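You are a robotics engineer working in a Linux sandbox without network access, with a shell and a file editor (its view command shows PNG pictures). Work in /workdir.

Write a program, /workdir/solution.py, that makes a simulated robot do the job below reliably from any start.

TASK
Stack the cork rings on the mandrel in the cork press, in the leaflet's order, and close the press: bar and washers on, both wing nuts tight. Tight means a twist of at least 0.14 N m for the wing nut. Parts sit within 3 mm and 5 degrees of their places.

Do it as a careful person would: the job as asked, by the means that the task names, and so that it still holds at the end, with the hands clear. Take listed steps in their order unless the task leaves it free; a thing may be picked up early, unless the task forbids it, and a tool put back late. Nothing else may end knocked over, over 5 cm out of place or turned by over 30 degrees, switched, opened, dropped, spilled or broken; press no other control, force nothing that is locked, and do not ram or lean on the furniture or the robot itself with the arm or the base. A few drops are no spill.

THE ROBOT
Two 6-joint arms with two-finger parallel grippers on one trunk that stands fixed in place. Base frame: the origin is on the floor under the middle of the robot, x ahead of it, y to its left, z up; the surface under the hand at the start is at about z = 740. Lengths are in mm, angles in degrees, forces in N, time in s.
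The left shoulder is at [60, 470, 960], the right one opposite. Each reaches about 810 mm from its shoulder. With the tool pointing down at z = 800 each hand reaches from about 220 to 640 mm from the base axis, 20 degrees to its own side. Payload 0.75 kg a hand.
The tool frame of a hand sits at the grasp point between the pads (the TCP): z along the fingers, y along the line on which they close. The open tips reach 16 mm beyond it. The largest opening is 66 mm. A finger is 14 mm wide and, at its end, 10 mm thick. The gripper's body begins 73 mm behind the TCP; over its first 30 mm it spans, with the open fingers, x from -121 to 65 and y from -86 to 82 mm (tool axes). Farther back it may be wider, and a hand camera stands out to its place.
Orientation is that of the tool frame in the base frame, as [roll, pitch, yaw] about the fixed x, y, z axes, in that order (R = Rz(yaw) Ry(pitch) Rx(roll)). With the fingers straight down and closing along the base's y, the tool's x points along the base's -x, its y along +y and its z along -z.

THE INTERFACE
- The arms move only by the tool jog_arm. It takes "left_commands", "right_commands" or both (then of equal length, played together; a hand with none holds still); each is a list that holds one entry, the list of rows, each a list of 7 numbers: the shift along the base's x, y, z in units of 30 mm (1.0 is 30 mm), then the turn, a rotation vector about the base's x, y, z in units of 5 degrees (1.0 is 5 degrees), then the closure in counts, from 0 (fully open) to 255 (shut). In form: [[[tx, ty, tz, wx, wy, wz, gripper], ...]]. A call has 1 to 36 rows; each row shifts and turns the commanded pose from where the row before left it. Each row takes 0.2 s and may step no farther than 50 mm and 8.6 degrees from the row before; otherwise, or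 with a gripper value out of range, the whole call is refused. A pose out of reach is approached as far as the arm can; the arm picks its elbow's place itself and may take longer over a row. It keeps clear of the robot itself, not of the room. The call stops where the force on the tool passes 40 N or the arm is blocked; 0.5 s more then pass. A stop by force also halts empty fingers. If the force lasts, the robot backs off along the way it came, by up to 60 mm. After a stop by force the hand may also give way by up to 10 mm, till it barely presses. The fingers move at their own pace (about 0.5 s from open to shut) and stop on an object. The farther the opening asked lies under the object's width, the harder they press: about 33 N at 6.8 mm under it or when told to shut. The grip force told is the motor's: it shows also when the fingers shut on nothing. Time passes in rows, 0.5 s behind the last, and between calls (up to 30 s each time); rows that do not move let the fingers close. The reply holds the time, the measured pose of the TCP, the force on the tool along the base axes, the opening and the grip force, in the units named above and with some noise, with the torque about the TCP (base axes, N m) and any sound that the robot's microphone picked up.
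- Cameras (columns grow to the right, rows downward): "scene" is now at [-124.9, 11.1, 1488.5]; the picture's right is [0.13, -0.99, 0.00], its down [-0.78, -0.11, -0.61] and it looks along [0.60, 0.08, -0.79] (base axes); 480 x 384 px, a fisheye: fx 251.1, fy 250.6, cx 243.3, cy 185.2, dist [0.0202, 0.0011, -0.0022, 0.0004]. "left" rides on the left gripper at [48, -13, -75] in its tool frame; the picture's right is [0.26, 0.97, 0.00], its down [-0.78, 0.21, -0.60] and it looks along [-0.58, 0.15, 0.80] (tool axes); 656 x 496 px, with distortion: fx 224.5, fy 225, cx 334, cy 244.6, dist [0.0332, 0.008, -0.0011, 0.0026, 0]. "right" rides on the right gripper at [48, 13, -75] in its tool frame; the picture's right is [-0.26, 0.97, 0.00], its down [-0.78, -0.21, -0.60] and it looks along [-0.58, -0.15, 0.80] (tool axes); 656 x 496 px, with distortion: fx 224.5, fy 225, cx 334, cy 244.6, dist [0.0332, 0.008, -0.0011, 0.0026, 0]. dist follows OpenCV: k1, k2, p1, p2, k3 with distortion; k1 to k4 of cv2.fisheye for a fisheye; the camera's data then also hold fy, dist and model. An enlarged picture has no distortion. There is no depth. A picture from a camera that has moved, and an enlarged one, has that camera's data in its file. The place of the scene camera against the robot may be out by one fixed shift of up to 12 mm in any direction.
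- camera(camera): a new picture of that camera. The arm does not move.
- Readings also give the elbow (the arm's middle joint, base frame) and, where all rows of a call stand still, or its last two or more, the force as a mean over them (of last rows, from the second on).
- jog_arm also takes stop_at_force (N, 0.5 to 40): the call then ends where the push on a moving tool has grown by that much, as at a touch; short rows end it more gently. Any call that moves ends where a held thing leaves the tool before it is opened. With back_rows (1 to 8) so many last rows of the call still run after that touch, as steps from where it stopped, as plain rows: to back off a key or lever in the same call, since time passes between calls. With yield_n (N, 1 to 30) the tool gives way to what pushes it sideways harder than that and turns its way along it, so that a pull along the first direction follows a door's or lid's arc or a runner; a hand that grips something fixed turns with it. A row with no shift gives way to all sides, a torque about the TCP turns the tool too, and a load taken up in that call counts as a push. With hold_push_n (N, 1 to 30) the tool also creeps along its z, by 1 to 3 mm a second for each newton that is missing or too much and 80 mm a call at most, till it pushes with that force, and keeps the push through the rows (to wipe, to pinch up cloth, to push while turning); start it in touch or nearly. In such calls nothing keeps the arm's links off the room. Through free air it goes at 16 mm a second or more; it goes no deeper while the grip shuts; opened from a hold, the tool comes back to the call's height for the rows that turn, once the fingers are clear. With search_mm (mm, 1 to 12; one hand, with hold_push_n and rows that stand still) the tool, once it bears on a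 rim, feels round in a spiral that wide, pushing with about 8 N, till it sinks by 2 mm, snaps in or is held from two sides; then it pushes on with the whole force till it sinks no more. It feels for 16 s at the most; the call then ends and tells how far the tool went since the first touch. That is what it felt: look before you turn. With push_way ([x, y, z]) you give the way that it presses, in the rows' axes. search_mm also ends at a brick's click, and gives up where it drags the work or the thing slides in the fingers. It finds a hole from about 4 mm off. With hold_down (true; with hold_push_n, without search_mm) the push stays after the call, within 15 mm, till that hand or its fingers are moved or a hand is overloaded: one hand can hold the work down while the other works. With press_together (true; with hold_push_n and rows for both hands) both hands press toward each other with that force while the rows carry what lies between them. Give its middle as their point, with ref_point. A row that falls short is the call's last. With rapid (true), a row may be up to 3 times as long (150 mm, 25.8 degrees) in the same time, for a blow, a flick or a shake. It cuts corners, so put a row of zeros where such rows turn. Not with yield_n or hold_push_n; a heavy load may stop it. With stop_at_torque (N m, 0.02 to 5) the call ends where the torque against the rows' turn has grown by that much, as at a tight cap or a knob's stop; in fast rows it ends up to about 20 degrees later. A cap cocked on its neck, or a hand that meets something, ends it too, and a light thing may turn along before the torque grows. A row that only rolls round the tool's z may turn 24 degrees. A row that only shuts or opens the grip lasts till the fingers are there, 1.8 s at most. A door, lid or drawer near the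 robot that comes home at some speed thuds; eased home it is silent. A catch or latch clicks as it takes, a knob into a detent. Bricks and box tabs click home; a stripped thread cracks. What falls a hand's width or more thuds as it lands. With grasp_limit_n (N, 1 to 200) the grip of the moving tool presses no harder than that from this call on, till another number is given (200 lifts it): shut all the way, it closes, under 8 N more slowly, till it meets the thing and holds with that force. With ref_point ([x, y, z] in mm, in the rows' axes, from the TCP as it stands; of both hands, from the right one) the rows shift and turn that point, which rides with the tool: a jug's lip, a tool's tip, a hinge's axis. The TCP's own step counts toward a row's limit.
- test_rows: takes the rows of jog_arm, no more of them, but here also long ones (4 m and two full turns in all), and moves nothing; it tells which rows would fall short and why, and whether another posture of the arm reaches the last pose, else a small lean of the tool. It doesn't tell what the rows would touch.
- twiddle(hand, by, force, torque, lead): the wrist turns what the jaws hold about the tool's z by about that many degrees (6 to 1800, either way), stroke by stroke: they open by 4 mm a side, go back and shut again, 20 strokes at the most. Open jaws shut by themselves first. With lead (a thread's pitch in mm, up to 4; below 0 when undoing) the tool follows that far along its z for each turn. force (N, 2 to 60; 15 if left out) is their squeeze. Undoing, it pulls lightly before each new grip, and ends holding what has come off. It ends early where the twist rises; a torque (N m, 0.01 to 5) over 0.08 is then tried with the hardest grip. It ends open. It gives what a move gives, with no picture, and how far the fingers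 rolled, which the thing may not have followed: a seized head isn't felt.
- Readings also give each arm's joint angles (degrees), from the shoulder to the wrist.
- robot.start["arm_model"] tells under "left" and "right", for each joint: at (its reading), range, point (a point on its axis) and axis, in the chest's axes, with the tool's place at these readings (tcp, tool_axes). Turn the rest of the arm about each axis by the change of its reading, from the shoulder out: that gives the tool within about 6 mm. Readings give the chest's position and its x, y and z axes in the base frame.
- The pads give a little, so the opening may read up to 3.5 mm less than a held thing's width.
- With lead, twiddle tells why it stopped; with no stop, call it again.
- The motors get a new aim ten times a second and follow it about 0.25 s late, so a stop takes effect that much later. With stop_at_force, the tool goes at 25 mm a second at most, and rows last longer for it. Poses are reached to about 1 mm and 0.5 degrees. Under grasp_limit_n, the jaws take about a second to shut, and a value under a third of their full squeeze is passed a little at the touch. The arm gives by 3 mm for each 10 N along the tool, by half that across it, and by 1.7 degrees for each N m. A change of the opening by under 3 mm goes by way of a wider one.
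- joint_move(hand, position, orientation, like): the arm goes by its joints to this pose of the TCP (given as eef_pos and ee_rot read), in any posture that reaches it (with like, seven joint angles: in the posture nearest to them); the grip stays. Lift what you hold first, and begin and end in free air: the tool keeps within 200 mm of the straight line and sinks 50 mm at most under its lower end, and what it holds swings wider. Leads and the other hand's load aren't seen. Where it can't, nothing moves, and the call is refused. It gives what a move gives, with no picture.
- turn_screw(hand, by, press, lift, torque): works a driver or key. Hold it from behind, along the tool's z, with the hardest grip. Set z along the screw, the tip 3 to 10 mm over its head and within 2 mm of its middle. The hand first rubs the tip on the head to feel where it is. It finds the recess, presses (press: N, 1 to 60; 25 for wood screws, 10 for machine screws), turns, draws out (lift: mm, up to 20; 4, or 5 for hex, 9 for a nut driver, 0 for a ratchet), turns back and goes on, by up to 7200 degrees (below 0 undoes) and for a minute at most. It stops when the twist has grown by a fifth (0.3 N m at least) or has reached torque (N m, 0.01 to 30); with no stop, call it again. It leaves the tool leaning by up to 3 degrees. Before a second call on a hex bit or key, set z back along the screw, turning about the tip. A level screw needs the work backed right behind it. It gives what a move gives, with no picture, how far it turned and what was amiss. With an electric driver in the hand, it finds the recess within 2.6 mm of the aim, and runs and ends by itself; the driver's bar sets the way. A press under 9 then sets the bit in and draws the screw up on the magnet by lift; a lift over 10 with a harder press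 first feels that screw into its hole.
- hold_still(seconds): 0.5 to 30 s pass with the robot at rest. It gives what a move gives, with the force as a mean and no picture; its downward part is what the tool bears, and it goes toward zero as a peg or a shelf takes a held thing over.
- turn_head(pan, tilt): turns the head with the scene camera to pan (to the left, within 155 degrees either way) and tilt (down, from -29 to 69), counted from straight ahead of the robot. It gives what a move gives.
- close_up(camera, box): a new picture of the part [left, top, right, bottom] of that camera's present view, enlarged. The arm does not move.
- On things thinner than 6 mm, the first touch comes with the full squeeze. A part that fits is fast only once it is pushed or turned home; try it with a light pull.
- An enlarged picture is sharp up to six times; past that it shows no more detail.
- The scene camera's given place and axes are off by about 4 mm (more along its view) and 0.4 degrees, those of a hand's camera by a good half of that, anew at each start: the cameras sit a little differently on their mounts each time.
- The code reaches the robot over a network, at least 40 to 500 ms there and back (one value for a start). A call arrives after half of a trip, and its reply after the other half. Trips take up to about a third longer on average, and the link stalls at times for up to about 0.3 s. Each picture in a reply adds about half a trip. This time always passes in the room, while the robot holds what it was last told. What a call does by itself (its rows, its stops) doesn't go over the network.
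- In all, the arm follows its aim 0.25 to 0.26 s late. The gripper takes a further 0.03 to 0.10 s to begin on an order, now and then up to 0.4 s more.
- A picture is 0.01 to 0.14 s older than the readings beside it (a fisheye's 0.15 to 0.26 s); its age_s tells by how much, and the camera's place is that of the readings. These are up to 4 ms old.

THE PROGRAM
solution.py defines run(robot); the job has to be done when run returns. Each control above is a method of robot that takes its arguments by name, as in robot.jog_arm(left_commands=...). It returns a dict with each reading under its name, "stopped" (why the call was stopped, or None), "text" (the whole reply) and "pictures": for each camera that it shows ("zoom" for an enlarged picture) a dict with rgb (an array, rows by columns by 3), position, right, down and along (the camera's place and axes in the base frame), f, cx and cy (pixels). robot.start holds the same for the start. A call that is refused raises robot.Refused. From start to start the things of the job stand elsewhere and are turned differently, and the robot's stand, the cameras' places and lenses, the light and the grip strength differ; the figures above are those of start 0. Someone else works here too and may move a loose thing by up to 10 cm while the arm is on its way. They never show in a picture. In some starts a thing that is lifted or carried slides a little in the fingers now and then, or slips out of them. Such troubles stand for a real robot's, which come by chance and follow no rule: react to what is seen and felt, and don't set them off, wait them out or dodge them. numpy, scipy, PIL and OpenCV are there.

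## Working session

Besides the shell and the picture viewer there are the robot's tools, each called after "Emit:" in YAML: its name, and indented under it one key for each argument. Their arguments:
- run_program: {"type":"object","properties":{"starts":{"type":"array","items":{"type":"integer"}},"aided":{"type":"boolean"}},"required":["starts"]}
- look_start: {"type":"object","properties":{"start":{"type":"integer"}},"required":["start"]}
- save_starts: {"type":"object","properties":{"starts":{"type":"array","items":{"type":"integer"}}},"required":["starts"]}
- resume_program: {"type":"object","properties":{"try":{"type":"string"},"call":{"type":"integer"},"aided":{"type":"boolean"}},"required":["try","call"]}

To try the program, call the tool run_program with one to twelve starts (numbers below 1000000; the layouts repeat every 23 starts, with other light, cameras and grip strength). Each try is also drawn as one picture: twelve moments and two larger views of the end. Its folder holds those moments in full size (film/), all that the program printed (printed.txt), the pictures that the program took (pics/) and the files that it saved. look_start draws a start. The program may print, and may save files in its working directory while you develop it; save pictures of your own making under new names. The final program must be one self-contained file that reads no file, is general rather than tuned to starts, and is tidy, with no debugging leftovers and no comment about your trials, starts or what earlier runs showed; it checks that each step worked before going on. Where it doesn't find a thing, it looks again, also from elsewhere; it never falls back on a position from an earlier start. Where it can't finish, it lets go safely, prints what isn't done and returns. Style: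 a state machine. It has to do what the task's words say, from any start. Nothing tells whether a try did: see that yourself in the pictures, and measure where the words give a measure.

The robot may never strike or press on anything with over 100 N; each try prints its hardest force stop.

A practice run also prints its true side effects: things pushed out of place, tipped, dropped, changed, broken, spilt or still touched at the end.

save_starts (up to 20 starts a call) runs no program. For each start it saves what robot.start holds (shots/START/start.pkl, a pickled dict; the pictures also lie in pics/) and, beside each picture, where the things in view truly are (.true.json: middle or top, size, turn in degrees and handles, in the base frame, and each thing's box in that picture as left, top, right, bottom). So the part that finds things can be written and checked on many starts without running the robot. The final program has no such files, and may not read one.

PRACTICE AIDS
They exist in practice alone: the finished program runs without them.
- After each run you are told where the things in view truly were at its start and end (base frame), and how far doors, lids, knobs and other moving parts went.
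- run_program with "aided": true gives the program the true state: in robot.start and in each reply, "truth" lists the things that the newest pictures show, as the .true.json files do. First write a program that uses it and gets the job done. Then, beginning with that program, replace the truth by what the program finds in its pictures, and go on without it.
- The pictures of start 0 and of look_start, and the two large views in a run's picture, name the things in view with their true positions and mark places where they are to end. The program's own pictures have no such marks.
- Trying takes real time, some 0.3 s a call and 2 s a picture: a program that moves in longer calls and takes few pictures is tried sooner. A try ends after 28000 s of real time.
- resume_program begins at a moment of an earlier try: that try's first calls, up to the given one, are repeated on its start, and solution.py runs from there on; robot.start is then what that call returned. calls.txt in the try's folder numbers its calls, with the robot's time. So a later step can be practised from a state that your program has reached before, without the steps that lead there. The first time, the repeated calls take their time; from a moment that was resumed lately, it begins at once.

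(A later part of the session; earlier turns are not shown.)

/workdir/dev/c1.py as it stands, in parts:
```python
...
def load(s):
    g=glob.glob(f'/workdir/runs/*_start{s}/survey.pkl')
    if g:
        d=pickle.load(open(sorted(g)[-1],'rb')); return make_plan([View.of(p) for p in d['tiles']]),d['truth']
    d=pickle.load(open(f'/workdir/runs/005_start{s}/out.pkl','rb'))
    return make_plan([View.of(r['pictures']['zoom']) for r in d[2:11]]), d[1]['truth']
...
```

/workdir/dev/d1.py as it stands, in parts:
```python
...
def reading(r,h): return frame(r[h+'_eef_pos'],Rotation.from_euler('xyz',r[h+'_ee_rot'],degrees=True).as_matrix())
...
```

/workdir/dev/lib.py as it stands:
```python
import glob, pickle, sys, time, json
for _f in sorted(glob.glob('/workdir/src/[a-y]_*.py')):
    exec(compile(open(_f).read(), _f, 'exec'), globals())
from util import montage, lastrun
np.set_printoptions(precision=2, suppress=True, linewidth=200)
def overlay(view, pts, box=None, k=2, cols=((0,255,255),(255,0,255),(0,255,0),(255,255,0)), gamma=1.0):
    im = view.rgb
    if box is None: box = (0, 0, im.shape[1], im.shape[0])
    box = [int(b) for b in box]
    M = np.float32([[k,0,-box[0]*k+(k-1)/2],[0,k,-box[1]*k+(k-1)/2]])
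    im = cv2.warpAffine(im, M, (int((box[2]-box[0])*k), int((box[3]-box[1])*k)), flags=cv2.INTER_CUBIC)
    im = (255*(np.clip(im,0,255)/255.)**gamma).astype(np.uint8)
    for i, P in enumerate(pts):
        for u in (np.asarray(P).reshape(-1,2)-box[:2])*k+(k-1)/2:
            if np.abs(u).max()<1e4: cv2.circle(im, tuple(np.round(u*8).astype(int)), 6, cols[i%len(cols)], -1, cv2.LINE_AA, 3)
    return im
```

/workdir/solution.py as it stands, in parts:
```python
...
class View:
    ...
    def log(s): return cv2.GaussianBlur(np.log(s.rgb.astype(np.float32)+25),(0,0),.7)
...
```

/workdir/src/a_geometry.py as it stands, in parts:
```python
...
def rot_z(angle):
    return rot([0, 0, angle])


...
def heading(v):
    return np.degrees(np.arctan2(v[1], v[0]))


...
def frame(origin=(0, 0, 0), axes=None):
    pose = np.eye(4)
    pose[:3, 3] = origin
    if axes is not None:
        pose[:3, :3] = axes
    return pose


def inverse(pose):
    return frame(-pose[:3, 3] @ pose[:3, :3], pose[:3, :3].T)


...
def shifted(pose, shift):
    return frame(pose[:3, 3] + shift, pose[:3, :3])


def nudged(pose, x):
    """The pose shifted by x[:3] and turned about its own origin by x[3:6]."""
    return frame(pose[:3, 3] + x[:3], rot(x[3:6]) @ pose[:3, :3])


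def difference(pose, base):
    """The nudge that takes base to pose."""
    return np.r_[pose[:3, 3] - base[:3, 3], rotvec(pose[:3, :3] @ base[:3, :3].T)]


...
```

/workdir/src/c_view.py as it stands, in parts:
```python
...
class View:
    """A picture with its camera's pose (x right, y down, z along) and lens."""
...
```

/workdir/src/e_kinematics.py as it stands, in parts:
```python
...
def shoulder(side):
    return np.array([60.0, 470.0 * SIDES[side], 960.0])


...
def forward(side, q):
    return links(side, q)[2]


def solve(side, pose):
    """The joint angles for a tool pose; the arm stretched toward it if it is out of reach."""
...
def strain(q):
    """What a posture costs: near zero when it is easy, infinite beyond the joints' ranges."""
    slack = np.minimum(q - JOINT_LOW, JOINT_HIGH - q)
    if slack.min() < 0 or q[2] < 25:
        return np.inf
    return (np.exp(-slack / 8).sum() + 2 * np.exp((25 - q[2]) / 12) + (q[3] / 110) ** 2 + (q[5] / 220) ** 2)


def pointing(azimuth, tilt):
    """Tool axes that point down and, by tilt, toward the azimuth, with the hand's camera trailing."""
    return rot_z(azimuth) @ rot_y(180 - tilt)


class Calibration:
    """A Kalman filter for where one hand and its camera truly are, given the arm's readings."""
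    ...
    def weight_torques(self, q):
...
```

```bash
cd /workdir/dev; export OMP_NUM_THREADS=1 OPENBLAS_NUM_THREADS=1; cat > d2.py <<'E'
from d1 import *
def joints(r,h):
    q=np.array(r[h+'_joint angles'])[[0,1,3,4,5,6]]; q[[0,3,5]]*=-SIDES[h]; return q
if __name__=='__main__':
  for s in (1,4,18):
    L=pickle.load(open(f'../runs/007_start{s}/out.pkl','rb'))
    for h in SIDES:
        E=[e for e in L if e['h']==h]; cam=[View.of(e['c']['pictures'][h]).pose for e in E]
        A=[inverse(forward(h,joints(e['r'],h)))@c for e,c in zip(E,cam)]; B=[inverse(reading(e['r'],h))@c for e,c in zip(E,cam)]
        print(s,h,'joints-cam',np.mean([a[:3,3] for a in A],0),np.std([difference(a,A[0]) for a in A],0),'eef-cam',np.std([difference(a,B[0]) for a in B],0),'eef-joints',np.std([difference(reading(e['r'],h),forward(h,joints(e['r'],h))) for e in E],0)[:3])
  L=pickle.load(open('../runs/008_start1/out.pkl','rb'))
  for t,c,r in L[:4]+L[60:63]: print(t,r['left_eef_pos'],r['left_ee_rot'],r['left_joint angles'],r['right_eef_pos'],r['right_joint angles'])
  # sag model
  X=[];Y=[]
  for s in (1,4,18):
    for e in pickle.load(open(f'../runs/007_start{s}/out.pkl','rb')):
        C=Calibration(e['h'],np.eye(4)); q=joints(e['r'],e['h']); X.append((s,e['h'],e['q'],q,C.weight_torques(q)))
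  for s in (1,4,18):
    for h in SIDES:
        D=[x for x in X if x[:2]==(s,h)]; dp=np.array([difference(forward(h,x[3]),forward(h,x[2])) for x in D]); print(s,h,dp.mean(0),dp.std(0),np.std([x[3]-x[2] for x in D],0))
        print('     slope',[np.polyfit([x[4][j] for x in D],[(x[3]-x[2])[j] for x in D],1).round(2)[0] for j in range(1,6)])
E
python3 d2.py
```

```text
1 left joints-cam [ 47.34 -12.21 -75.3 ] [0.59 0.62 0.52 0.06 0.06 0.05] eef-cam [1.08 0.68 0.82 0.07 0.07 0.08] eef-joints [0.72 0.7  0.63]
1 right joints-cam [ 48.32  13.13 -75.16] [0.93 0.92 0.79 0.07 0.04 0.07] eef-cam [0.91 1.18 0.95 0.1  0.09 0.09] eef-joints [0.52 0.7  0.84]
4 left joints-cam [ 47.92 -12.37 -75.54] [0.72 0.72 0.46 0.07 0.06 0.07] eef-cam [0.97 0.95 0.69 0.08 0.09 0.07] eef-joints [0.53 0.54 0.66]
4 right joints-cam [ 48.75  12.6  -75.04] [0.77 1.39 0.69 0.05 0.07 0.06] eef-cam [1.15 1.52 1.16 0.08 0.09 0.06] eef-joints [0.7  0.66 0.7 ]
18 left joints-cam [ 47.71 -12.98 -75.67] [0.7  0.51 0.63 0.07 0.06 0.06] eef-cam [0.8  1.02 0.77 0.05 0.07 0.09] eef-joints [0.61 0.77 0.5 ]
18 right joints-cam [ 47.5   12.16 -74.37] [0.95 0.74 0.66 0.06 0.04 0.08] eef-cam [1.15 0.75 0.78 0.07 0.05 0.07] eef-joints [0.77 0.61 0.66]
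wait [477.4, 83.2, 999.4] [179.9, 34.6, 155.0] [47.1, 22.1, 0.0, 77.8, -16.5, 48.8, 29.4] [299.9, -479.9, 1087.4] [-3.3, -21.6, 0.0, 106.6, 1.1, 95.9, -3.1]
wait [477.6, 82.7, 999.7] [179.9, 34.6, 155.0] [47.1, 22.2, 0.0, 77.7, -16.5, 48.7, 29.4] [299.8, -479.9, 1087.3] [-3.3, -21.6, 0.0, 106.7, 1.1, 95.8, -3.1]
wait [478.7, 81.4, 1000.0] [-179.9, 34.6, 154.9] [47.1, 22.2, 0.0, 77.7, -16.5, 48.7, 29.4] [299.6, -479.9, 1087.2] [-3.3, -21.6, 0.0, 106.7, 1.1, 95.8, -3.1]
wait [478.8, 81.1, 1000.2] [-179.9, 34.7, 154.9] [47.1, 22.2, 0.0, 77.6, -16.5, 48.7, 29.4] [300.0, -481.1, 1087.5] [-3.3, -21.7, 0.0, 106.7, 1.1, 95.8, -3.1]
wait [477.5, 79.9, 994.3] [-179.7, 34.5, 154.7] [47.3, 22.6, 0.0, 78.3, -16.4, 47.7, 29.5] [298.6, -479.9, 1087.8] [-3.4, -22.2, 0.0, 106.9, 1.1, 95.7, -3.2]
wait [477.8, 80.0, 994.7] [-179.8, 34.6, 154.8] [47.3, 22.6, 0.0, 78.2, -16.4, 47.7, 29.5] [299.0, -480.1, 1088.5] [-3.4, -22.2, 0.0, 106.9, 1.1, 95.7, -3.2]
wait [478.3, 79.3, 994.0] [-179.7, 34.8, 154.8] [47.2, 22.6, 0.0, 78.2, -16.4, 47.7, 29.5] [298.9, -480.1, 1088.5] [-3.4, -22.2, 0.0, 106.9, 1.1, 95.7, -3.2]
1 left [ 0.56  0.66  4.49 -0.03  0.66 -0.12] [2.27 1.02 4.52 0.68 0.68 0.12] [0.37 1.33 1.26 1.02 0.76 1.06]
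     slope [np.float64(0.73), np.float64(-1.73), np.float64(-1.12), np.float64(-3.36), np.float64(52.25)]
1 right [-1.1  -1.07 -2.46 -0.38  1.69  0.64] [1.16 0.87 5.53 0.76 0.68 0.36] [0.25 1.59 3.   0.89 2.04 1.25]
     slope [np.float64(0.49), np.float64(18.92), np.float64(1.68), np.float64(-10.86), np.float64(-3.85)]
4 left [-1.28  1.54 -1.21 -0.02  0.88 -0.19] [1.49 0.93 2.52 0.5  0.79 0.24] [0.38 0.63 0.68 1.08 0.94 1.18]
     slope [np.float64(0.23), np.float64(0.29), np.float64(-3.17), np.float64(-2.92), np.float64(24.13)]
4 right [ 0.05 -1.2  -4.49 -0.61  1.42  0.3 ] [1.13 0.85 5.41 0.71 0.84 0.32] [0.2  0.99 1.45 0.6  1.45 0.66]
     slope [np.float64(0.13), np.float64(8.93), np.float64(0.84), np.float64(-8.31), np.float64(0.84)]
18 left [ 0.38  0.12  3.21 -0.15  0.79 -0.17] [1.24 0.7  4.59 0.56 0.75 0.26] [0.3  0.92 1.1  0.67 0.98 0.69]
     slope [np.float64(0.53), np.float64(0.06), np.float64(0.41), np.float64(-2.51), np.float64(11.91)]
18 right [-0.03 -1.5  -3.4  -0.33  1.43  0.33] [0.67 1.   4.83 0.79 0.85 0.27] [0.2  1.01 1.39 0.6  1.48 0.67]
     slope [np.float64(-0.37), np.float64(8.48), np.float64(0.29), np.float64(-10.03), np.float64(-6.02)]
```

```bash
cd /workdir/dev; cat > mk.sh <<'E'
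#!/bin/bash
# usage: mk.sh main.py
cat /workdir/src/[a-y]_*.py "$@" > /workdir/solution.py; python3 -m py_compile /workdir/solution.py && wc -l /workdir/solution.py
E
chmod +x mk.sh; cat > x1.py <<'E'
import pickle, os, time
def joints(r,h):
    q=np.array(r[h+'_joint angles'])[[0,1,3,4,5,6]]; q[[0,3,5]]*=-SIDES[h]; return q
def rows_through(P,g=0):
    out=[]
    for a,b in zip(P,P[1:]):
        d=difference(b,a); n=int(max(np.linalg.norm(d[:3])/45,np.linalg.norm(d[3:])/8.3))+1
        out+=[[*map(float,d[:3]/n/30),*map(float,d[3:]/n/5),g]]*n
    return out
def run(robot):
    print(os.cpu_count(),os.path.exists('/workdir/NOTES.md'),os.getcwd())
    t=time.time(); c=time.process_time(); a=np.random.rand(300,300); [np.exp(a) for _ in range(3000)]; print(time.time()-t,time.process_time()-c)
    rng=np.random.default_rng(5); log=[]; r=robot.start; cmd={h:joints(r,h) for h in SIDES}; log.append(('start',None,dict(cmd),{k:v for k,v in r.items() if k not in('pictures','arm_model')}))
    def go(h,q,tag,g=0,still=2,**k):
        nonlocal r
        n=int(np.abs((q-cmd[h])*[1,1,1,.6,.6,.6]).max()/4)+1; s=np.linspace(0,1,n+1); s=s*s*(3-2*s)*.5+s*.5
        rows=rows_through([forward(h,cmd[h]+(q-cmd[h])*u) for u in s],g)+[[0]*6+[g]]*still
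        for i in range(0,len(rows),36): r=getattr(robot,'jog_arm')(**{h+'_commands':[rows[i:i+36]]},**k)
        cmd[h]=q; log.append((tag,h,q,{k:v for k,v in r.items() if k!='pictures'}))
    park={h:solve(h,frame([280,450*SIDES[h],1080],pointing(0,0))) for h in SIDES}
    for h in SIDES: go(h,park[h],'park')
    for h in SIDES:
        k=0
        while k<12:
            low=k>=9
            p=[rng.uniform(330,600),rng.uniform(-50,450)*SIDES[h],rng.uniform(1010,1040)] if not low else [rng.uniform(270,310),rng.uniform(250,450)*SIDES[h],rng.uniform(830,900)]
            q=solve(h,frame(p,pointing(heading(np.array(p)-shoulder(h))+rng.uniform(-45,45),rng.uniform(0,10 if low else 50))@rot_z(rng.uniform(-70,70))))
            if strain(q)>2.5: continue
            if k==9: go(h,park[h],'park')
            k+=1; sg=rng.choice([-1,1],6)*[1,1.8,1.8,2.5,2.5,2.5]; sg[2]=-sg[1]
            go(h,q+sg,'a'); go(h,q,'b'); go(h,q-sg,'c'); go(h,q,'d')
        q=solve(h,frame([300,400*SIDES[h],860],pointing(0,10))); go(h,q,'x'); go(h,park[h],'park')
    h='right'; T=frame([400,-430,800],pointing(0,20)); go(h,solve(h,shifted(T,[-80,0,100])),'x',255); go(h,solve(h,T),'x',255)
    for i in range(30):
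        go(h,solve(h,shifted(T,[0,0,-20-2.5*i])),'down',255,3)
        if abs(r['right_wrist_force'][2])>22 or r['stopped']: break
    T=shifted(T,[0,0,-20-2.5*i])
    for dy in (2,4,6,8,12,16,20,8,0): go(h,solve(h,shifted(T,[0,dy,0])),'side',255,3)
    for j in range(1,13): go(h,solve(h,shifted(T,[0,0,2.5*j])),'up',255,3)
    pickle.dump(log,open('out.pkl','wb'))
E
./mk.sh x1.py
```

```text
1002 /workdir/solution.py
```

Emit:
run_program:
  starts: [4,9,11]

```text
start 4: the program did not end by itself; ended at 0 s after 0 calls; force stops 0; side effects: none; picture: runs/010_start4/film.png
truly, at the start (base frame, mm): burl cork ring middle [654.0, 352.0, 746.0], turned -68.0 degrees; burl cork ring middle [501.0, 353.0, 754.0], turned 20.0 degrees; trim cork ring middle [419.0, 50.0, 743.0], turned 2.0 degrees; plain cork ring middle [715.0, 290.0, 746.0], turned 90.0 degrees; plain cork ring middle [418.0, -53.0, 746.0], turned -157.0 degrees; plain cork ring middle [620.0, 49.0, 746.0], turned 74.0 degrees; trim cork ring middle [506.0, 97.0, 743.0], turned 127.0 degrees; plain cork ring middle [418.0, 340.0, 751.0], turned -16.0 degrees; plain cork ring middle [511.0, 295.0, 754.0], turned 47.0 degrees; plain cork ring middle [366.0, 229.0, 746.0], turned 160.0 degrees; trim cork ring middle [401.0, 397.0, 743.0], turned -16.0 degrees; burl cork ring middle [545.0, 432.0, 746.0], turned -83.0 degrees; steel mandrel middle [617.0, -380.0, 836.0], turned 92.0 degrees; press bar middle [469.0, -485.0, 747.0], turned -56.0 degrees; wide washer middle [540.0, -151.0, 741.0], turned 41.0 degrees; wide washer middle [423.0, 14.0, 741.0], turned -5.0 degrees
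truly, at the end (base frame, mm): burl cork ring middle [654.0, 352.0, 746.0], turned -68.0 degrees; burl cork ring middle [501.0, 353.0, 754.0], turned 20.0 degrees; trim cork ring middle [419.0, 50.0, 743.0], turned 2.0 degrees; plain cork ring middle [715.0, 290.0, 746.0], turned 90.0 degrees; plain cork ring middle [418.0, -53.0, 746.0], turned -157.0 degrees; plain cork ring middle [620.0, 49.0, 746.0], turned 74.0 degrees; trim cork ring middle [506.0, 97.0, 743.0], turned 127.0 degrees; plain cork ring middle [418.0, 340.0, 751.0], turned -16.0 degrees; plain cork ring middle [511.0, 295.0, 754.0], turned 47.0 degrees; plain cork ring middle [366.0, 229.0, 746.0], turned 160.0 degrees; trim cork ring middle [401.0, 397.0, 743.0], turned -16.0 degrees; burl cork ring middle [545.0, 432.0, 746.0], turned -83.0 degrees; steel mandrel middle [617.0, -380.0, 836.0], turned 92.0 degrees; press bar middle [469.0, -485.0, 747.0], turned -56.0 degrees; wide washer middle [540.0, -151.0, 741.0], turned 41.0 degrees; wide washer middle [423.0, 14.0, 741.0], turned -5.0 degrees
2 True /workdir/runs/010_start4

start 9: the program did not end by itself; ended at 0 s after 0 calls; force stops 0; side effects: none; picture: runs/010_start9/film.png
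truly, at the start (base frame, mm): burl cork ring middle [347.0, 198.0, 746.0], turned -117.0 degrees; burl cork ring middle [335.0, 331.0, 746.0], turned 88.0 degrees; trim cork ring middle [322.0, -19.0, 743.0], turned 90.0 degrees; plain cork ring middle [438.0, 476.0, 746.0], turned -112.0 degrees; plain cork ring middle [561.0, 169.0, 752.0], turned -110.0 degrees; plain cork ring middle [575.0, 7.0, 746.0], turned 53.0 degrees; trim cork ring middle [475.0, 421.0, 749.0], turned 166.0 degrees; plain cork ring middle [662.0, 365.0, 746.0], turned 68.0 degrees; plain cork ring middle [386.0, -33.0, 746.0], turned 77.0 degrees; plain cork ring middle [310.0, 55.0, 746.0], turned -3.0 degrees; trim cork ring middle [626.0, 74.0, 743.0], turned 17.0 degrees; burl cork ring middle [643.0, 443.0, 746.0], turned -155.0 degrees; steel mandrel middle [541.0, -366.0, 836.0], turned 92.0 degrees; press bar middle [398.0, -368.0, 755.0], turned 157.0 degrees; wide washer middle [376.0, -109.0, 741.0], turned 110.0 degrees; wide washer middle [589.0, -394.0, 741.0], turned 157.0 degrees
truly, at the end (base frame, mm): burl cork ring middle [347.0, 198.0, 746.0], turned -117.0 degrees; burl cork ring middle [335.0, 331.0, 746.0], turned 88.0 degrees; trim cork ring middle [322.0, -19.0, 743.0], turned 90.0 degrees; plain cork ring middle [438.0, 476.0, 746.0], turned -112.0 degrees; plain cork ring middle [561.0, 169.0, 752.0], turned -110.0 degrees; plain cork ring middle [575.0, 7.0, 746.0], turned 53.0 degrees; trim cork ring middle [475.0, 421.0, 749.0], turned 166.0 degrees; plain cork ring middle [662.0, 365.0, 746.0], turned 68.0 degrees; plain cork ring middle [386.0, -33.0, 746.0], turned 77.0 degrees; plain cork ring middle [310.0, 55.0, 746.0], turned -3.0 degrees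; trim cork ring middle [626.0, 74.0, 743.0], turned 17.0 degrees; burl cork ring middle [643.0, 443.0, 746.0], turned -155.0 degrees; steel mandrel middle [541.0, -366.0, 836.0], turned 92.0 degrees; press bar middle [398.0, -368.0, 755.0], turned 157.0 degrees; wide washer middle [376.0, -109.0, 741.0], turned 110.0 degrees; wide washer middle [589.0, -394.0, 741.0], turned 157.0 degrees
2 True /workdir/runs/010_start9

start 11: the program ran to its end; ended at 276 s after 146 calls; force stops 1, the hardest at 42 N; side effects: none; picture: runs/010_start11/film.png
truly, at the start (base frame, mm): burl cork ring middle [333.0, 289.0, 746.0], turned -20.0 degrees; burl cork ring middle [410.0, 487.0, 754.0], turned 71.0 degrees; trim cork ring middle [474.0, 667.0, 743.0], turned -91.0 degrees; plain cork ring middle [342.0, 608.0, 746.0], turned 19.0 degrees; plain cork ring middle [545.0, 213.0, 746.0], turned -64.0 degrees; plain cork ring middle [646.0, 388.0, 746.0], turned -42.0 degrees; trim cork ring middle [475.0, 438.0, 756.0], turned -100.0 degrees; plain cork ring middle [341.0, 712.0, 746.0], turned 95.0 degrees; plain cork ring middle [311.0, 429.0, 746.0], turned 178.0 degrees; plain cork ring middle [580.0, 274.0, 746.0], turned 170.0 degrees; trim cork ring middle [414.0, 637.0, 743.0], turned -37.0 degrees; burl cork ring middle [539.0, 411.0, 754.0], turned -77.0 degrees; steel mandrel middle [534.0, -134.0, 836.0], turned 90.0 degrees; press bar middle [599.0, -46.0, 752.0], turned 136.0 degrees; wide washer middle [419.0, 94.0, 741.0], turned -149.0 degrees; wing nut middle [549.0, -262.0, 749.0], turned -116.0 degrees
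truly, at the end (base frame, mm): burl cork ring middle [333.0, 289.0, 746.0], turned -20.0 degrees; burl cork ring middle [410.0, 487.0, 754.0], turned 71.0 degrees; trim cork ring middle [474.0, 667.0, 743.0], turned -91.0 degrees; plain cork ring middle [342.0, 608.0, 746.0], turned 19.0 degrees; plain cork ring middle [545.0, 213.0, 746.0], turned -64.0 degrees; plain cork ring middle [646.0, 388.0, 746.0], turned -42.0 degrees; trim cork ring middle [475.0, 438.0, 756.0], turned -100.0 degrees; plain cork ring middle [341.0, 712.0, 746.0], turned 95.0 degrees; plain cork ring middle [311.0, 429.0, 746.0], turned 178.0 degrees; plain cork ring middle [580.0, 274.0, 746.0], turned 170.0 degrees; trim cork ring middle [414.0, 637.0, 743.0], turned -37.0 degrees; burl cork ring middle [539.0, 411.0, 754.0], turned -77.0 degrees; steel mandrel middle [534.0, -134.0, 836.0], turned 90.0 degrees; press bar middle [599.0, -46.0, 752.0], turned 136.0 degrees; wide washer middle [419.0, 94.0, 741.0], turned -149.0 degrees; wing nut middle [549.0, -262.0, 749.0], turned -116.0 degrees
2 True /workdir/runs/010_start11
55.522122859954834 14.960699714
```

```bash
cd /workdir/dev; cat ../runs/010_start4/printed.txt | head; dmesg 2>/dev/null | tail -3; cat /sys/fs/cgroup/memory.events /sys/fs/cgroup/memory.max 2>/dev/null; export OMP_NUM_THREADS=1 OPENBLAS_NUM_THREADS=1; cat > d3.py <<'E'
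from d2 import *
from scipy.optimize import least_squares
L=pickle.load(open(sys.argv[1],'rb'))
for t,h,q,r in L[1:]:
    if r['stopped']: print(t,h,q,r['stopped'],r[h+'_wrist_force'],joints(r,h))
for h in SIDES:
    E=[e for e in L[1:] if e[1]==h]; C=Calibration(h,np.eye(4)); D=[]
    for k in range(1,len(E)):
        if E[k][0] in 'bcd': D.append((E[k][2],E[k-1][2],joints(E[k][3],h)))
        if E[k][3]['stopped']: break
    def res(x):
        out=[]
        for q,qp,m in D:
            c=solve(h,nudged(forward(h,q),x[:6])); cp=solve(h,nudged(forward(h,qp),x[:6])); tau=C.weight_torques(m)
            out.append(m-(c+x[6:12]*tau-np.sign(c-cp)*(x[12:18]+x[18:24]*np.abs(tau))))
        return np.array(out)
    for sig in (1e-4,1):
        r=least_squares(lambda x:np.r_[res(x).ravel()/.1,x[:6]/[20,20,20,2,2,2],x[6:18]/5,x[18:]/sig],np.zeros(24),loss='soft_l1'); print(h,len(D),'off',r.x[:6],'sag',r.x[6:12],'\n   fric',r.x[12:18],r.x[18:],'rms',res(r.x).std(0))
for t,h,q,r in L:
    if t in('down','side','up'): print(t,forward(h,q)[:3,3].round(1),forward(h,joints(r,h))[:3,3].round(1),r[h+'_wrist_force'])
E
python3 d3.py ../runs/010_start11/out.pkl
```

```text
2 True /workdir/runs/010_start4
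side right [  10.02   24.9   136.52 -108.51    3.6   117.97] stopped in row 2 (right hand): the force on the tool passed its limit at 42 N (the readings are from after the stop); the commanded pose is now the measured one [-4.1, 3.0, 4.6] [  9.1  19.6 138.  -59.9   4.4  69.7]
left 36 off [-4.62  0.93  2.55 -0.19  0.04 -0.71] sag [-0.    0.22 -0.08 -3.15 -0.81 10.77] 
   fric [0.18 0.83 0.36 0.22 0.19 0.5 ] [-0.  0. -0. -0.  0. -0.] rms [0.42 0.38 0.43 0.73 0.62 1.03]
left 36 off [-4.63  0.88  2.64 -0.2   0.02 -0.71] sag [ 0.    0.23 -0.08 -3.27 -0.77 10.74] 
   fric [0.18 0.71 0.5  0.24 0.09 0.51] [-0.    0.03 -0.05 -0.3   0.46 -0.07] rms [0.42 0.37 0.43 0.72 0.61 1.03]
right 36 off [-1.3  -2.43 18.93  0.93  0.66  0.33] sag [ 0.    0.22  0.5  -4.41 -6.61  2.22] 
   fric [0.14 0.83 0.1  0.13 0.28 0.26] [ 0. -0.  0. -0.  0.  0.] rms [0.26 0.47 1.14 0.43 1.19 0.6 ]
right 36 off [-1.31 -2.43 18.89  0.93  0.64  0.36] sag [ 0.    0.21  0.48 -4.59 -6.36  2.36] 
   fric [0.14 1.23 0.06 0.23 0.1  0.21] [ 0.   -0.1   0.01 -1.69  0.82  5.08] rms [0.26 0.51 1.14 0.42 1.19 0.59]
down [ 400. -430.  780.] [ 397.1 -431.7  798.5] [-0.6, 0.1, 4.4]
down [ 400.  -430.   777.5] [ 397.3 -431.7  796.2] [-1.3, -0.5, 3.4]
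down [ 400. -430.  775.] [ 397.5 -431.7  794.3] [-0.9, 0.2, 4.3]
down [ 400.  -430.   772.5] [ 396.9 -431.7  791.1] [0.1, 0.9, 3.4]
down [ 400. -430.  770.] [ 397.5 -431.9  788.9] [-0.6, -0.4, 4.7]
down [ 400.  -430.   767.5] [ 397.6 -431.6  786.1] [-0.7, 0.0, 4.0]
down [ 400. -430.  765.] [ 397.5 -432.1  782.6] [-0.4, 0.7, 3.2]
down [ 400.  -430.   762.5] [ 397.6 -432.2  779.3] [-0.6, -0.7, 4.5]
down [ 400. -430.  760.] [ 397.7 -431.8  777. ] [-0.8, 0.0, 3.6]
down [ 400.  -430.   757.5] [ 397.8 -432.1  774.2] [-0.9, 0.0, 3.1]
down [ 400. -430.  755.] [ 397.9 -431.8  771.9] [-0.2, 0.1, 3.1]
down [ 400.  -430.   752.5] [ 397.9 -431.8  770.5] [-1.4, -0.2, 3.7]
down [ 400. -430.  750.] [ 397.6 -431.9  768. ] [-1.5, -0.2, 3.9]
down [ 400.  -430.   747.5] [ 397.  -432.   765.4] [-1.6, 0.2, 2.9]
down [ 400. -430.  745.] [ 396.9 -431.8  762.6] [-2.5, 0.9, 3.1]
down [ 400.  -430.   742.5] [ 396.6 -431.8  760.2] [-1.9, -0.1, 3.9]
down [ 400. -430.  740.] [ 397.4 -431.7  758.7] [-7.3, -0.2, 6.9]
down [ 400.  -430.   737.5] [ 397.5 -431.8  758.2] [-12.1, -0.2, 18.5]
down [ 400. -430.  735.] [ 397.2 -431.4  758.1] [-19.4, 2.7, 26.9]
side [ 400. -428.  735.] [ 397.1 -431.8  757.6] [-20.1, -1.9, 28.8]
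side [ 400. -426.  735.] [ 397.2 -431.4  757.7] [-19.5, -2.7, 27.5]
side [ 400. -424.  735.] [ 397.2 -431.3  757.7] [-18.9, -7.2, 26.1]
side [ 400. -422.  735.] [ 396.6 -431.1  757.5] [-20.8, -9.0, 26.3]
side [ 400. -418.  735.] [ 396.8 -431.   757.7] [-18.4, -13.5, 23.1]
side [ 400. -414.  735.] [ 397.2 -430.6  757.9] [-22.0, -15.7, 25.5]
side [ 400. -410.  735.] [ 396.7 -430.3  757.4] [-21.6, -20.3, 27.4]
side [ 400. -422.  735.] [ 397.6 -429.3  758.3] [-4.1, 3.0, 4.6]
side [ 400. -430.  735.] [ 399.4 -438.2  758.5] [1.1, 1.2, 0.2]
up [ 400.  -430.   737.5] [ 397.  -437.9  758. ] [5.0, 0.1, -2.3]
up [ 400. -430.  740.] [ 395.  -438.   758.2] [4.0, 0.1, -3.6]
up [ 400.  -430.   742.5] [ 394.1 -437.8  758.8] [4.5, 0.1, -5.1]
up [ 400. -430.  745.] [ 392.8 -438.   758.8] [1.5, -1.2, -3.8]
up [ 400.  -430.   747.5] [ 393.2 -437.9  761.7] [4.0, -1.6, -4.2]
up [ 400. -430.  750.] [ 394.2 -437.9  764.9] [3.7, 0.0, -5.6]
up [ 400.  -430.   752.5] [ 394.  -438.5  767.2] [4.6, -0.8, -5.5]
up [ 400. -430.  755.] [ 394.2 -438.4  769.6] [4.0, -0.9, -5.1]
up [ 400.  -430.   757.5] [ 394.  -438.5  772.8] [3.1, 0.7, -6.5]
up [ 400. -430.  760.] [ 393.4 -438.5  774.5] [2.9, 0.0, -5.1]
up [ 400.  -430.   762.5] [ 393.3 -438.6  776.4] [2.1, -0.4, -5.4]
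up [ 400. -430.  765.] [ 394.  -438.2  779.5] [1.2, -0.8, -6.7]
```

```bash
cd /workdir/dev; export OMP_NUM_THREADS=1 OPENBLAS_NUM_THREADS=1; python3 -c "
from d2 import *
np.set_printoptions(precision=1)
L=pickle.load(open('../runs/010_start11/out.pkl','rb'))
for h in SIDES:
  E=[e for e in L[1:] if e[1]==h and e[0] in 'abcd']
  for k in range(0,48,4):
    q=E[k+1][2]; s=np.sign(E[k][2]-q); b,d=joints(E[k+1][3],h),joints(E[k+3][3],h)
    print(h[0],q.round(),'mid',((b+d)/2-q),'hyst',(b-d)*s/2,'dp',difference(forward(h,(b+d)/2),forward(h,q)),round(E[k+1][3]['t']-E[k][3]['t'],1))
"
```

```text
l [-13.  28.  57.  -1.  93.   3.] mid [ 0.3  0.2  0.8 -0.3 -0.3  0.1] hyst [0.2 0.8 0.5 0.2 0.2 0.2] dp [-0.6  1.6 -6.2 -0.1  0.7  0.2] 1.2
l [-18.  15.  91. -14.  26.  73.] mid [ 0.4  1.1  0.2 -3.   0.9  2.9] hyst [ 0.1  0.9  0.5 -0.1  0.2  0.6] dp [ -1.6  -0.4 -13.2  -0.2   1.9  -0.9] 1.2
l [-42.  40.  46. -22.  55. -29.] mid [-0.1  1.1  1.1  0.5 -1.  -0.6] hyst [0.2 0.8 0.1 0.2 0.4 0.2] dp [  1.2  -0.4 -18.9   1.    1.    0.7] 1.2
l [ -9.  35.  48.   0.  97. -18.] mid [ 0.2  0.   1.5 -0.1 -1.2  0.2] hyst [ 0.1  0.8  0.9  0.2 -0.1  0.2] dp [ 0.1  1.7 -8.3 -0.   0.4  0.1] 1.2
l [-39.  40.  41.   8.  78.  21.] mid [ 0.1 -0.1  2.2 -0.7 -1.2  0.2] hyst [ 0.2  0.8 -0.1  0.1 -0.   0.3] dp [ -2.2   0.1 -12.6   0.1   1.2  -0.3] 1.2
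l [-19.  10.  98. -49.  55.  24.] mid [ 0.1  0.1  1.2 -0.8 -0.6  0.5] hyst [0.1 0.8 0.4 0.1 0.  0.2] dp [-2.   1.2 -7.  -0.2  0.8  0.4] 1.2
l [  2. -14. 119. -28.  46.  72.] mid [ 0.9  0.6 -0.1 -1.5  1.2  1.5] hyst [0.2 0.9 0.6 0.2 0.2 0.1] dp [-1.   1.1 -3.1 -0.9  1.  -0.4] 1.2
l [-42.  -2. 104. -12.  43.  36.] mid [ 0.4  0.3  0.7 -1.5  0.   1.4] hyst [ 0.1  0.8  0.4 -0.1  0.3  0.5] dp [-1.5  1.3 -6.  -0.   1.  -0.4] 1.1
l [-6.  8. 87. -0. 84. -2.] mid [ 0.4  0.   0.8 -0.4 -0.3  0.4] hyst [0.1 0.9 0.6 0.1 0.4 0.3] dp [-2.   1.4 -4.4 -0.3  0.6  0.1] 1.1
l [ -6.  -8. 146.   1.  41. -44.] mid [-0.3 -1.1  0.5  0.8  0.6 -0.7] hyst [-0.1  0.5  0.5  0.1  0.1  0.6] dp [-3.2  0.9  2.8  0.5 -0.1 -0.2] 1.1
l [-28.  -8. 144.  -0.  38. -54.] mid [-0.7 -1.   0.7  1.1  0.5 -1.5] hyst [ 0.2  0.9  0.5  0.2  0.2 -0.1] dp [-4.4  1.9  1.2  0.6 -0.1  0. ] 1.2
l [-44.   2. 135.  -4.  35.  74.] mid [ 0.5 -0.3  0.4 -1.7  1.1  1.9] hyst [-0.   0.8  0.5  0.1  0.3  0.4] dp [-4.6  3.2 -0.   0.   1.5 -0.1] 1.2
r [37. 34. 50. -6. 67. 45.] mid [-0.2  0.6  0.5  0.8 -0.5 -0.6] hyst [ 0.1  0.9  0.7 -0.1  0.1  0.2] dp [ 0.7  0.7 -9.1  0.   0.8  0.4] 1.1
r [ 63.  42.  34.  -5.  94. -36.] mid [-0.5  2.4 -3.2  1.5  3.  -0.5] hyst [ 0.1  0.8 -0.5  0.2 -0.3  0.3] dp [-0.6 -0.8 -7.5 -1.3  2.2  0.2] 1.2
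r [ 37.   5. 100.  21.  40.  28.] mid [-0.5 -0.2  0.3  1.   0.4 -0.9] hyst [0.2 0.8 0.4 0.2 0.1 0.3] dp [-0.5 -2.7 -0.4  0.3  0.5  0. ] 1.2
r [39. 35. 50.  0. 59.  4.] mid [-0.6  0.4 -0.4  1.8  1.  -1.1] hyst [0.1 1.  0.7 0.2 0.1 0.1] dp [-0.7 -1.5 -3.7  0.2  1.5  0.5] 1.2
r [ 42.   4.  92.   1.  83. -22.] mid [-0.8  0.4 -1.3  1.5  2.3 -0.8] hyst [0.2 0.9 0.5 0.1 0.2 0.2] dp [-1.4 -1.8  4.5  0.2  2.  -0.1] 1.2
r [29. 15. 78.  3. 75. -4.] mid [-0.9  0.9 -1.1  1.6  1.6 -1.1] hyst [ 0.2  0.7  0.5 -0.   0.1  0. ] dp [ 0.7 -2.1 -2.2  0.5  1.9  0.2] 1.2
r [  6.  14.  81.  -1.  72. -58.] mid [-1.   1.5 -2.3  1.7  3.2 -1.5] hyst [0.3 0.8 0.4 0.1 0.2 0.3] dp [-0.3 -2.4 -1.2  1.1  2.5  0.4] 1.2
r [ 33.  -4. 103.  -7.  74.  69.] mid [-0.3 -0.2 -0.4  0.   0.5 -0.3] hyst [0.2 0.9 0.4 0.  0.3 0.2] dp [ 0.5 -1.5  3.3  0.  -0.1 -0. ] 1.1
r [ 48.  -3. 105. -27.  50.  14.] mid [-0.8 -0.5 -2.1  3.5  2.3 -4. ] hyst [0.1 0.9 0.6 0.1 0.1 0.1] dp [-1.1 -0.8 10.8  0.3  1.6  0.8] 1.1
r [ 31.   3. 132.  -1.  44.   6.] mid [-1.2 -2.8 -0.1  1.6  2.9 -2. ] hyst [0.2 0.9 0.7 0.2 0.3 0.1] dp [-2.9 -3.9 13.9  0.9  0.7 -0.2] 1.2
r [ 35.   1. 128.   1.  51.  11.] mid [-1.2 -2.1 -0.4  1.4  3.  -1.8] hyst [ 0.1  0.8  0.2  0.1 -0.1  0. ] dp [-2.8 -4.4 12.3  0.7  1.  -0.1] 1.1
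r [ 24.  -3. 143.   7.  33. -34.] mid [-1.5 -2.7 -0.8  1.8  4.8 -2.5] hyst [0.2 0.7 0.4 0.2 0.2 0.2] dp [-3.5 -3.1 13.9  0.8  1.5  0.1] 1.1
```

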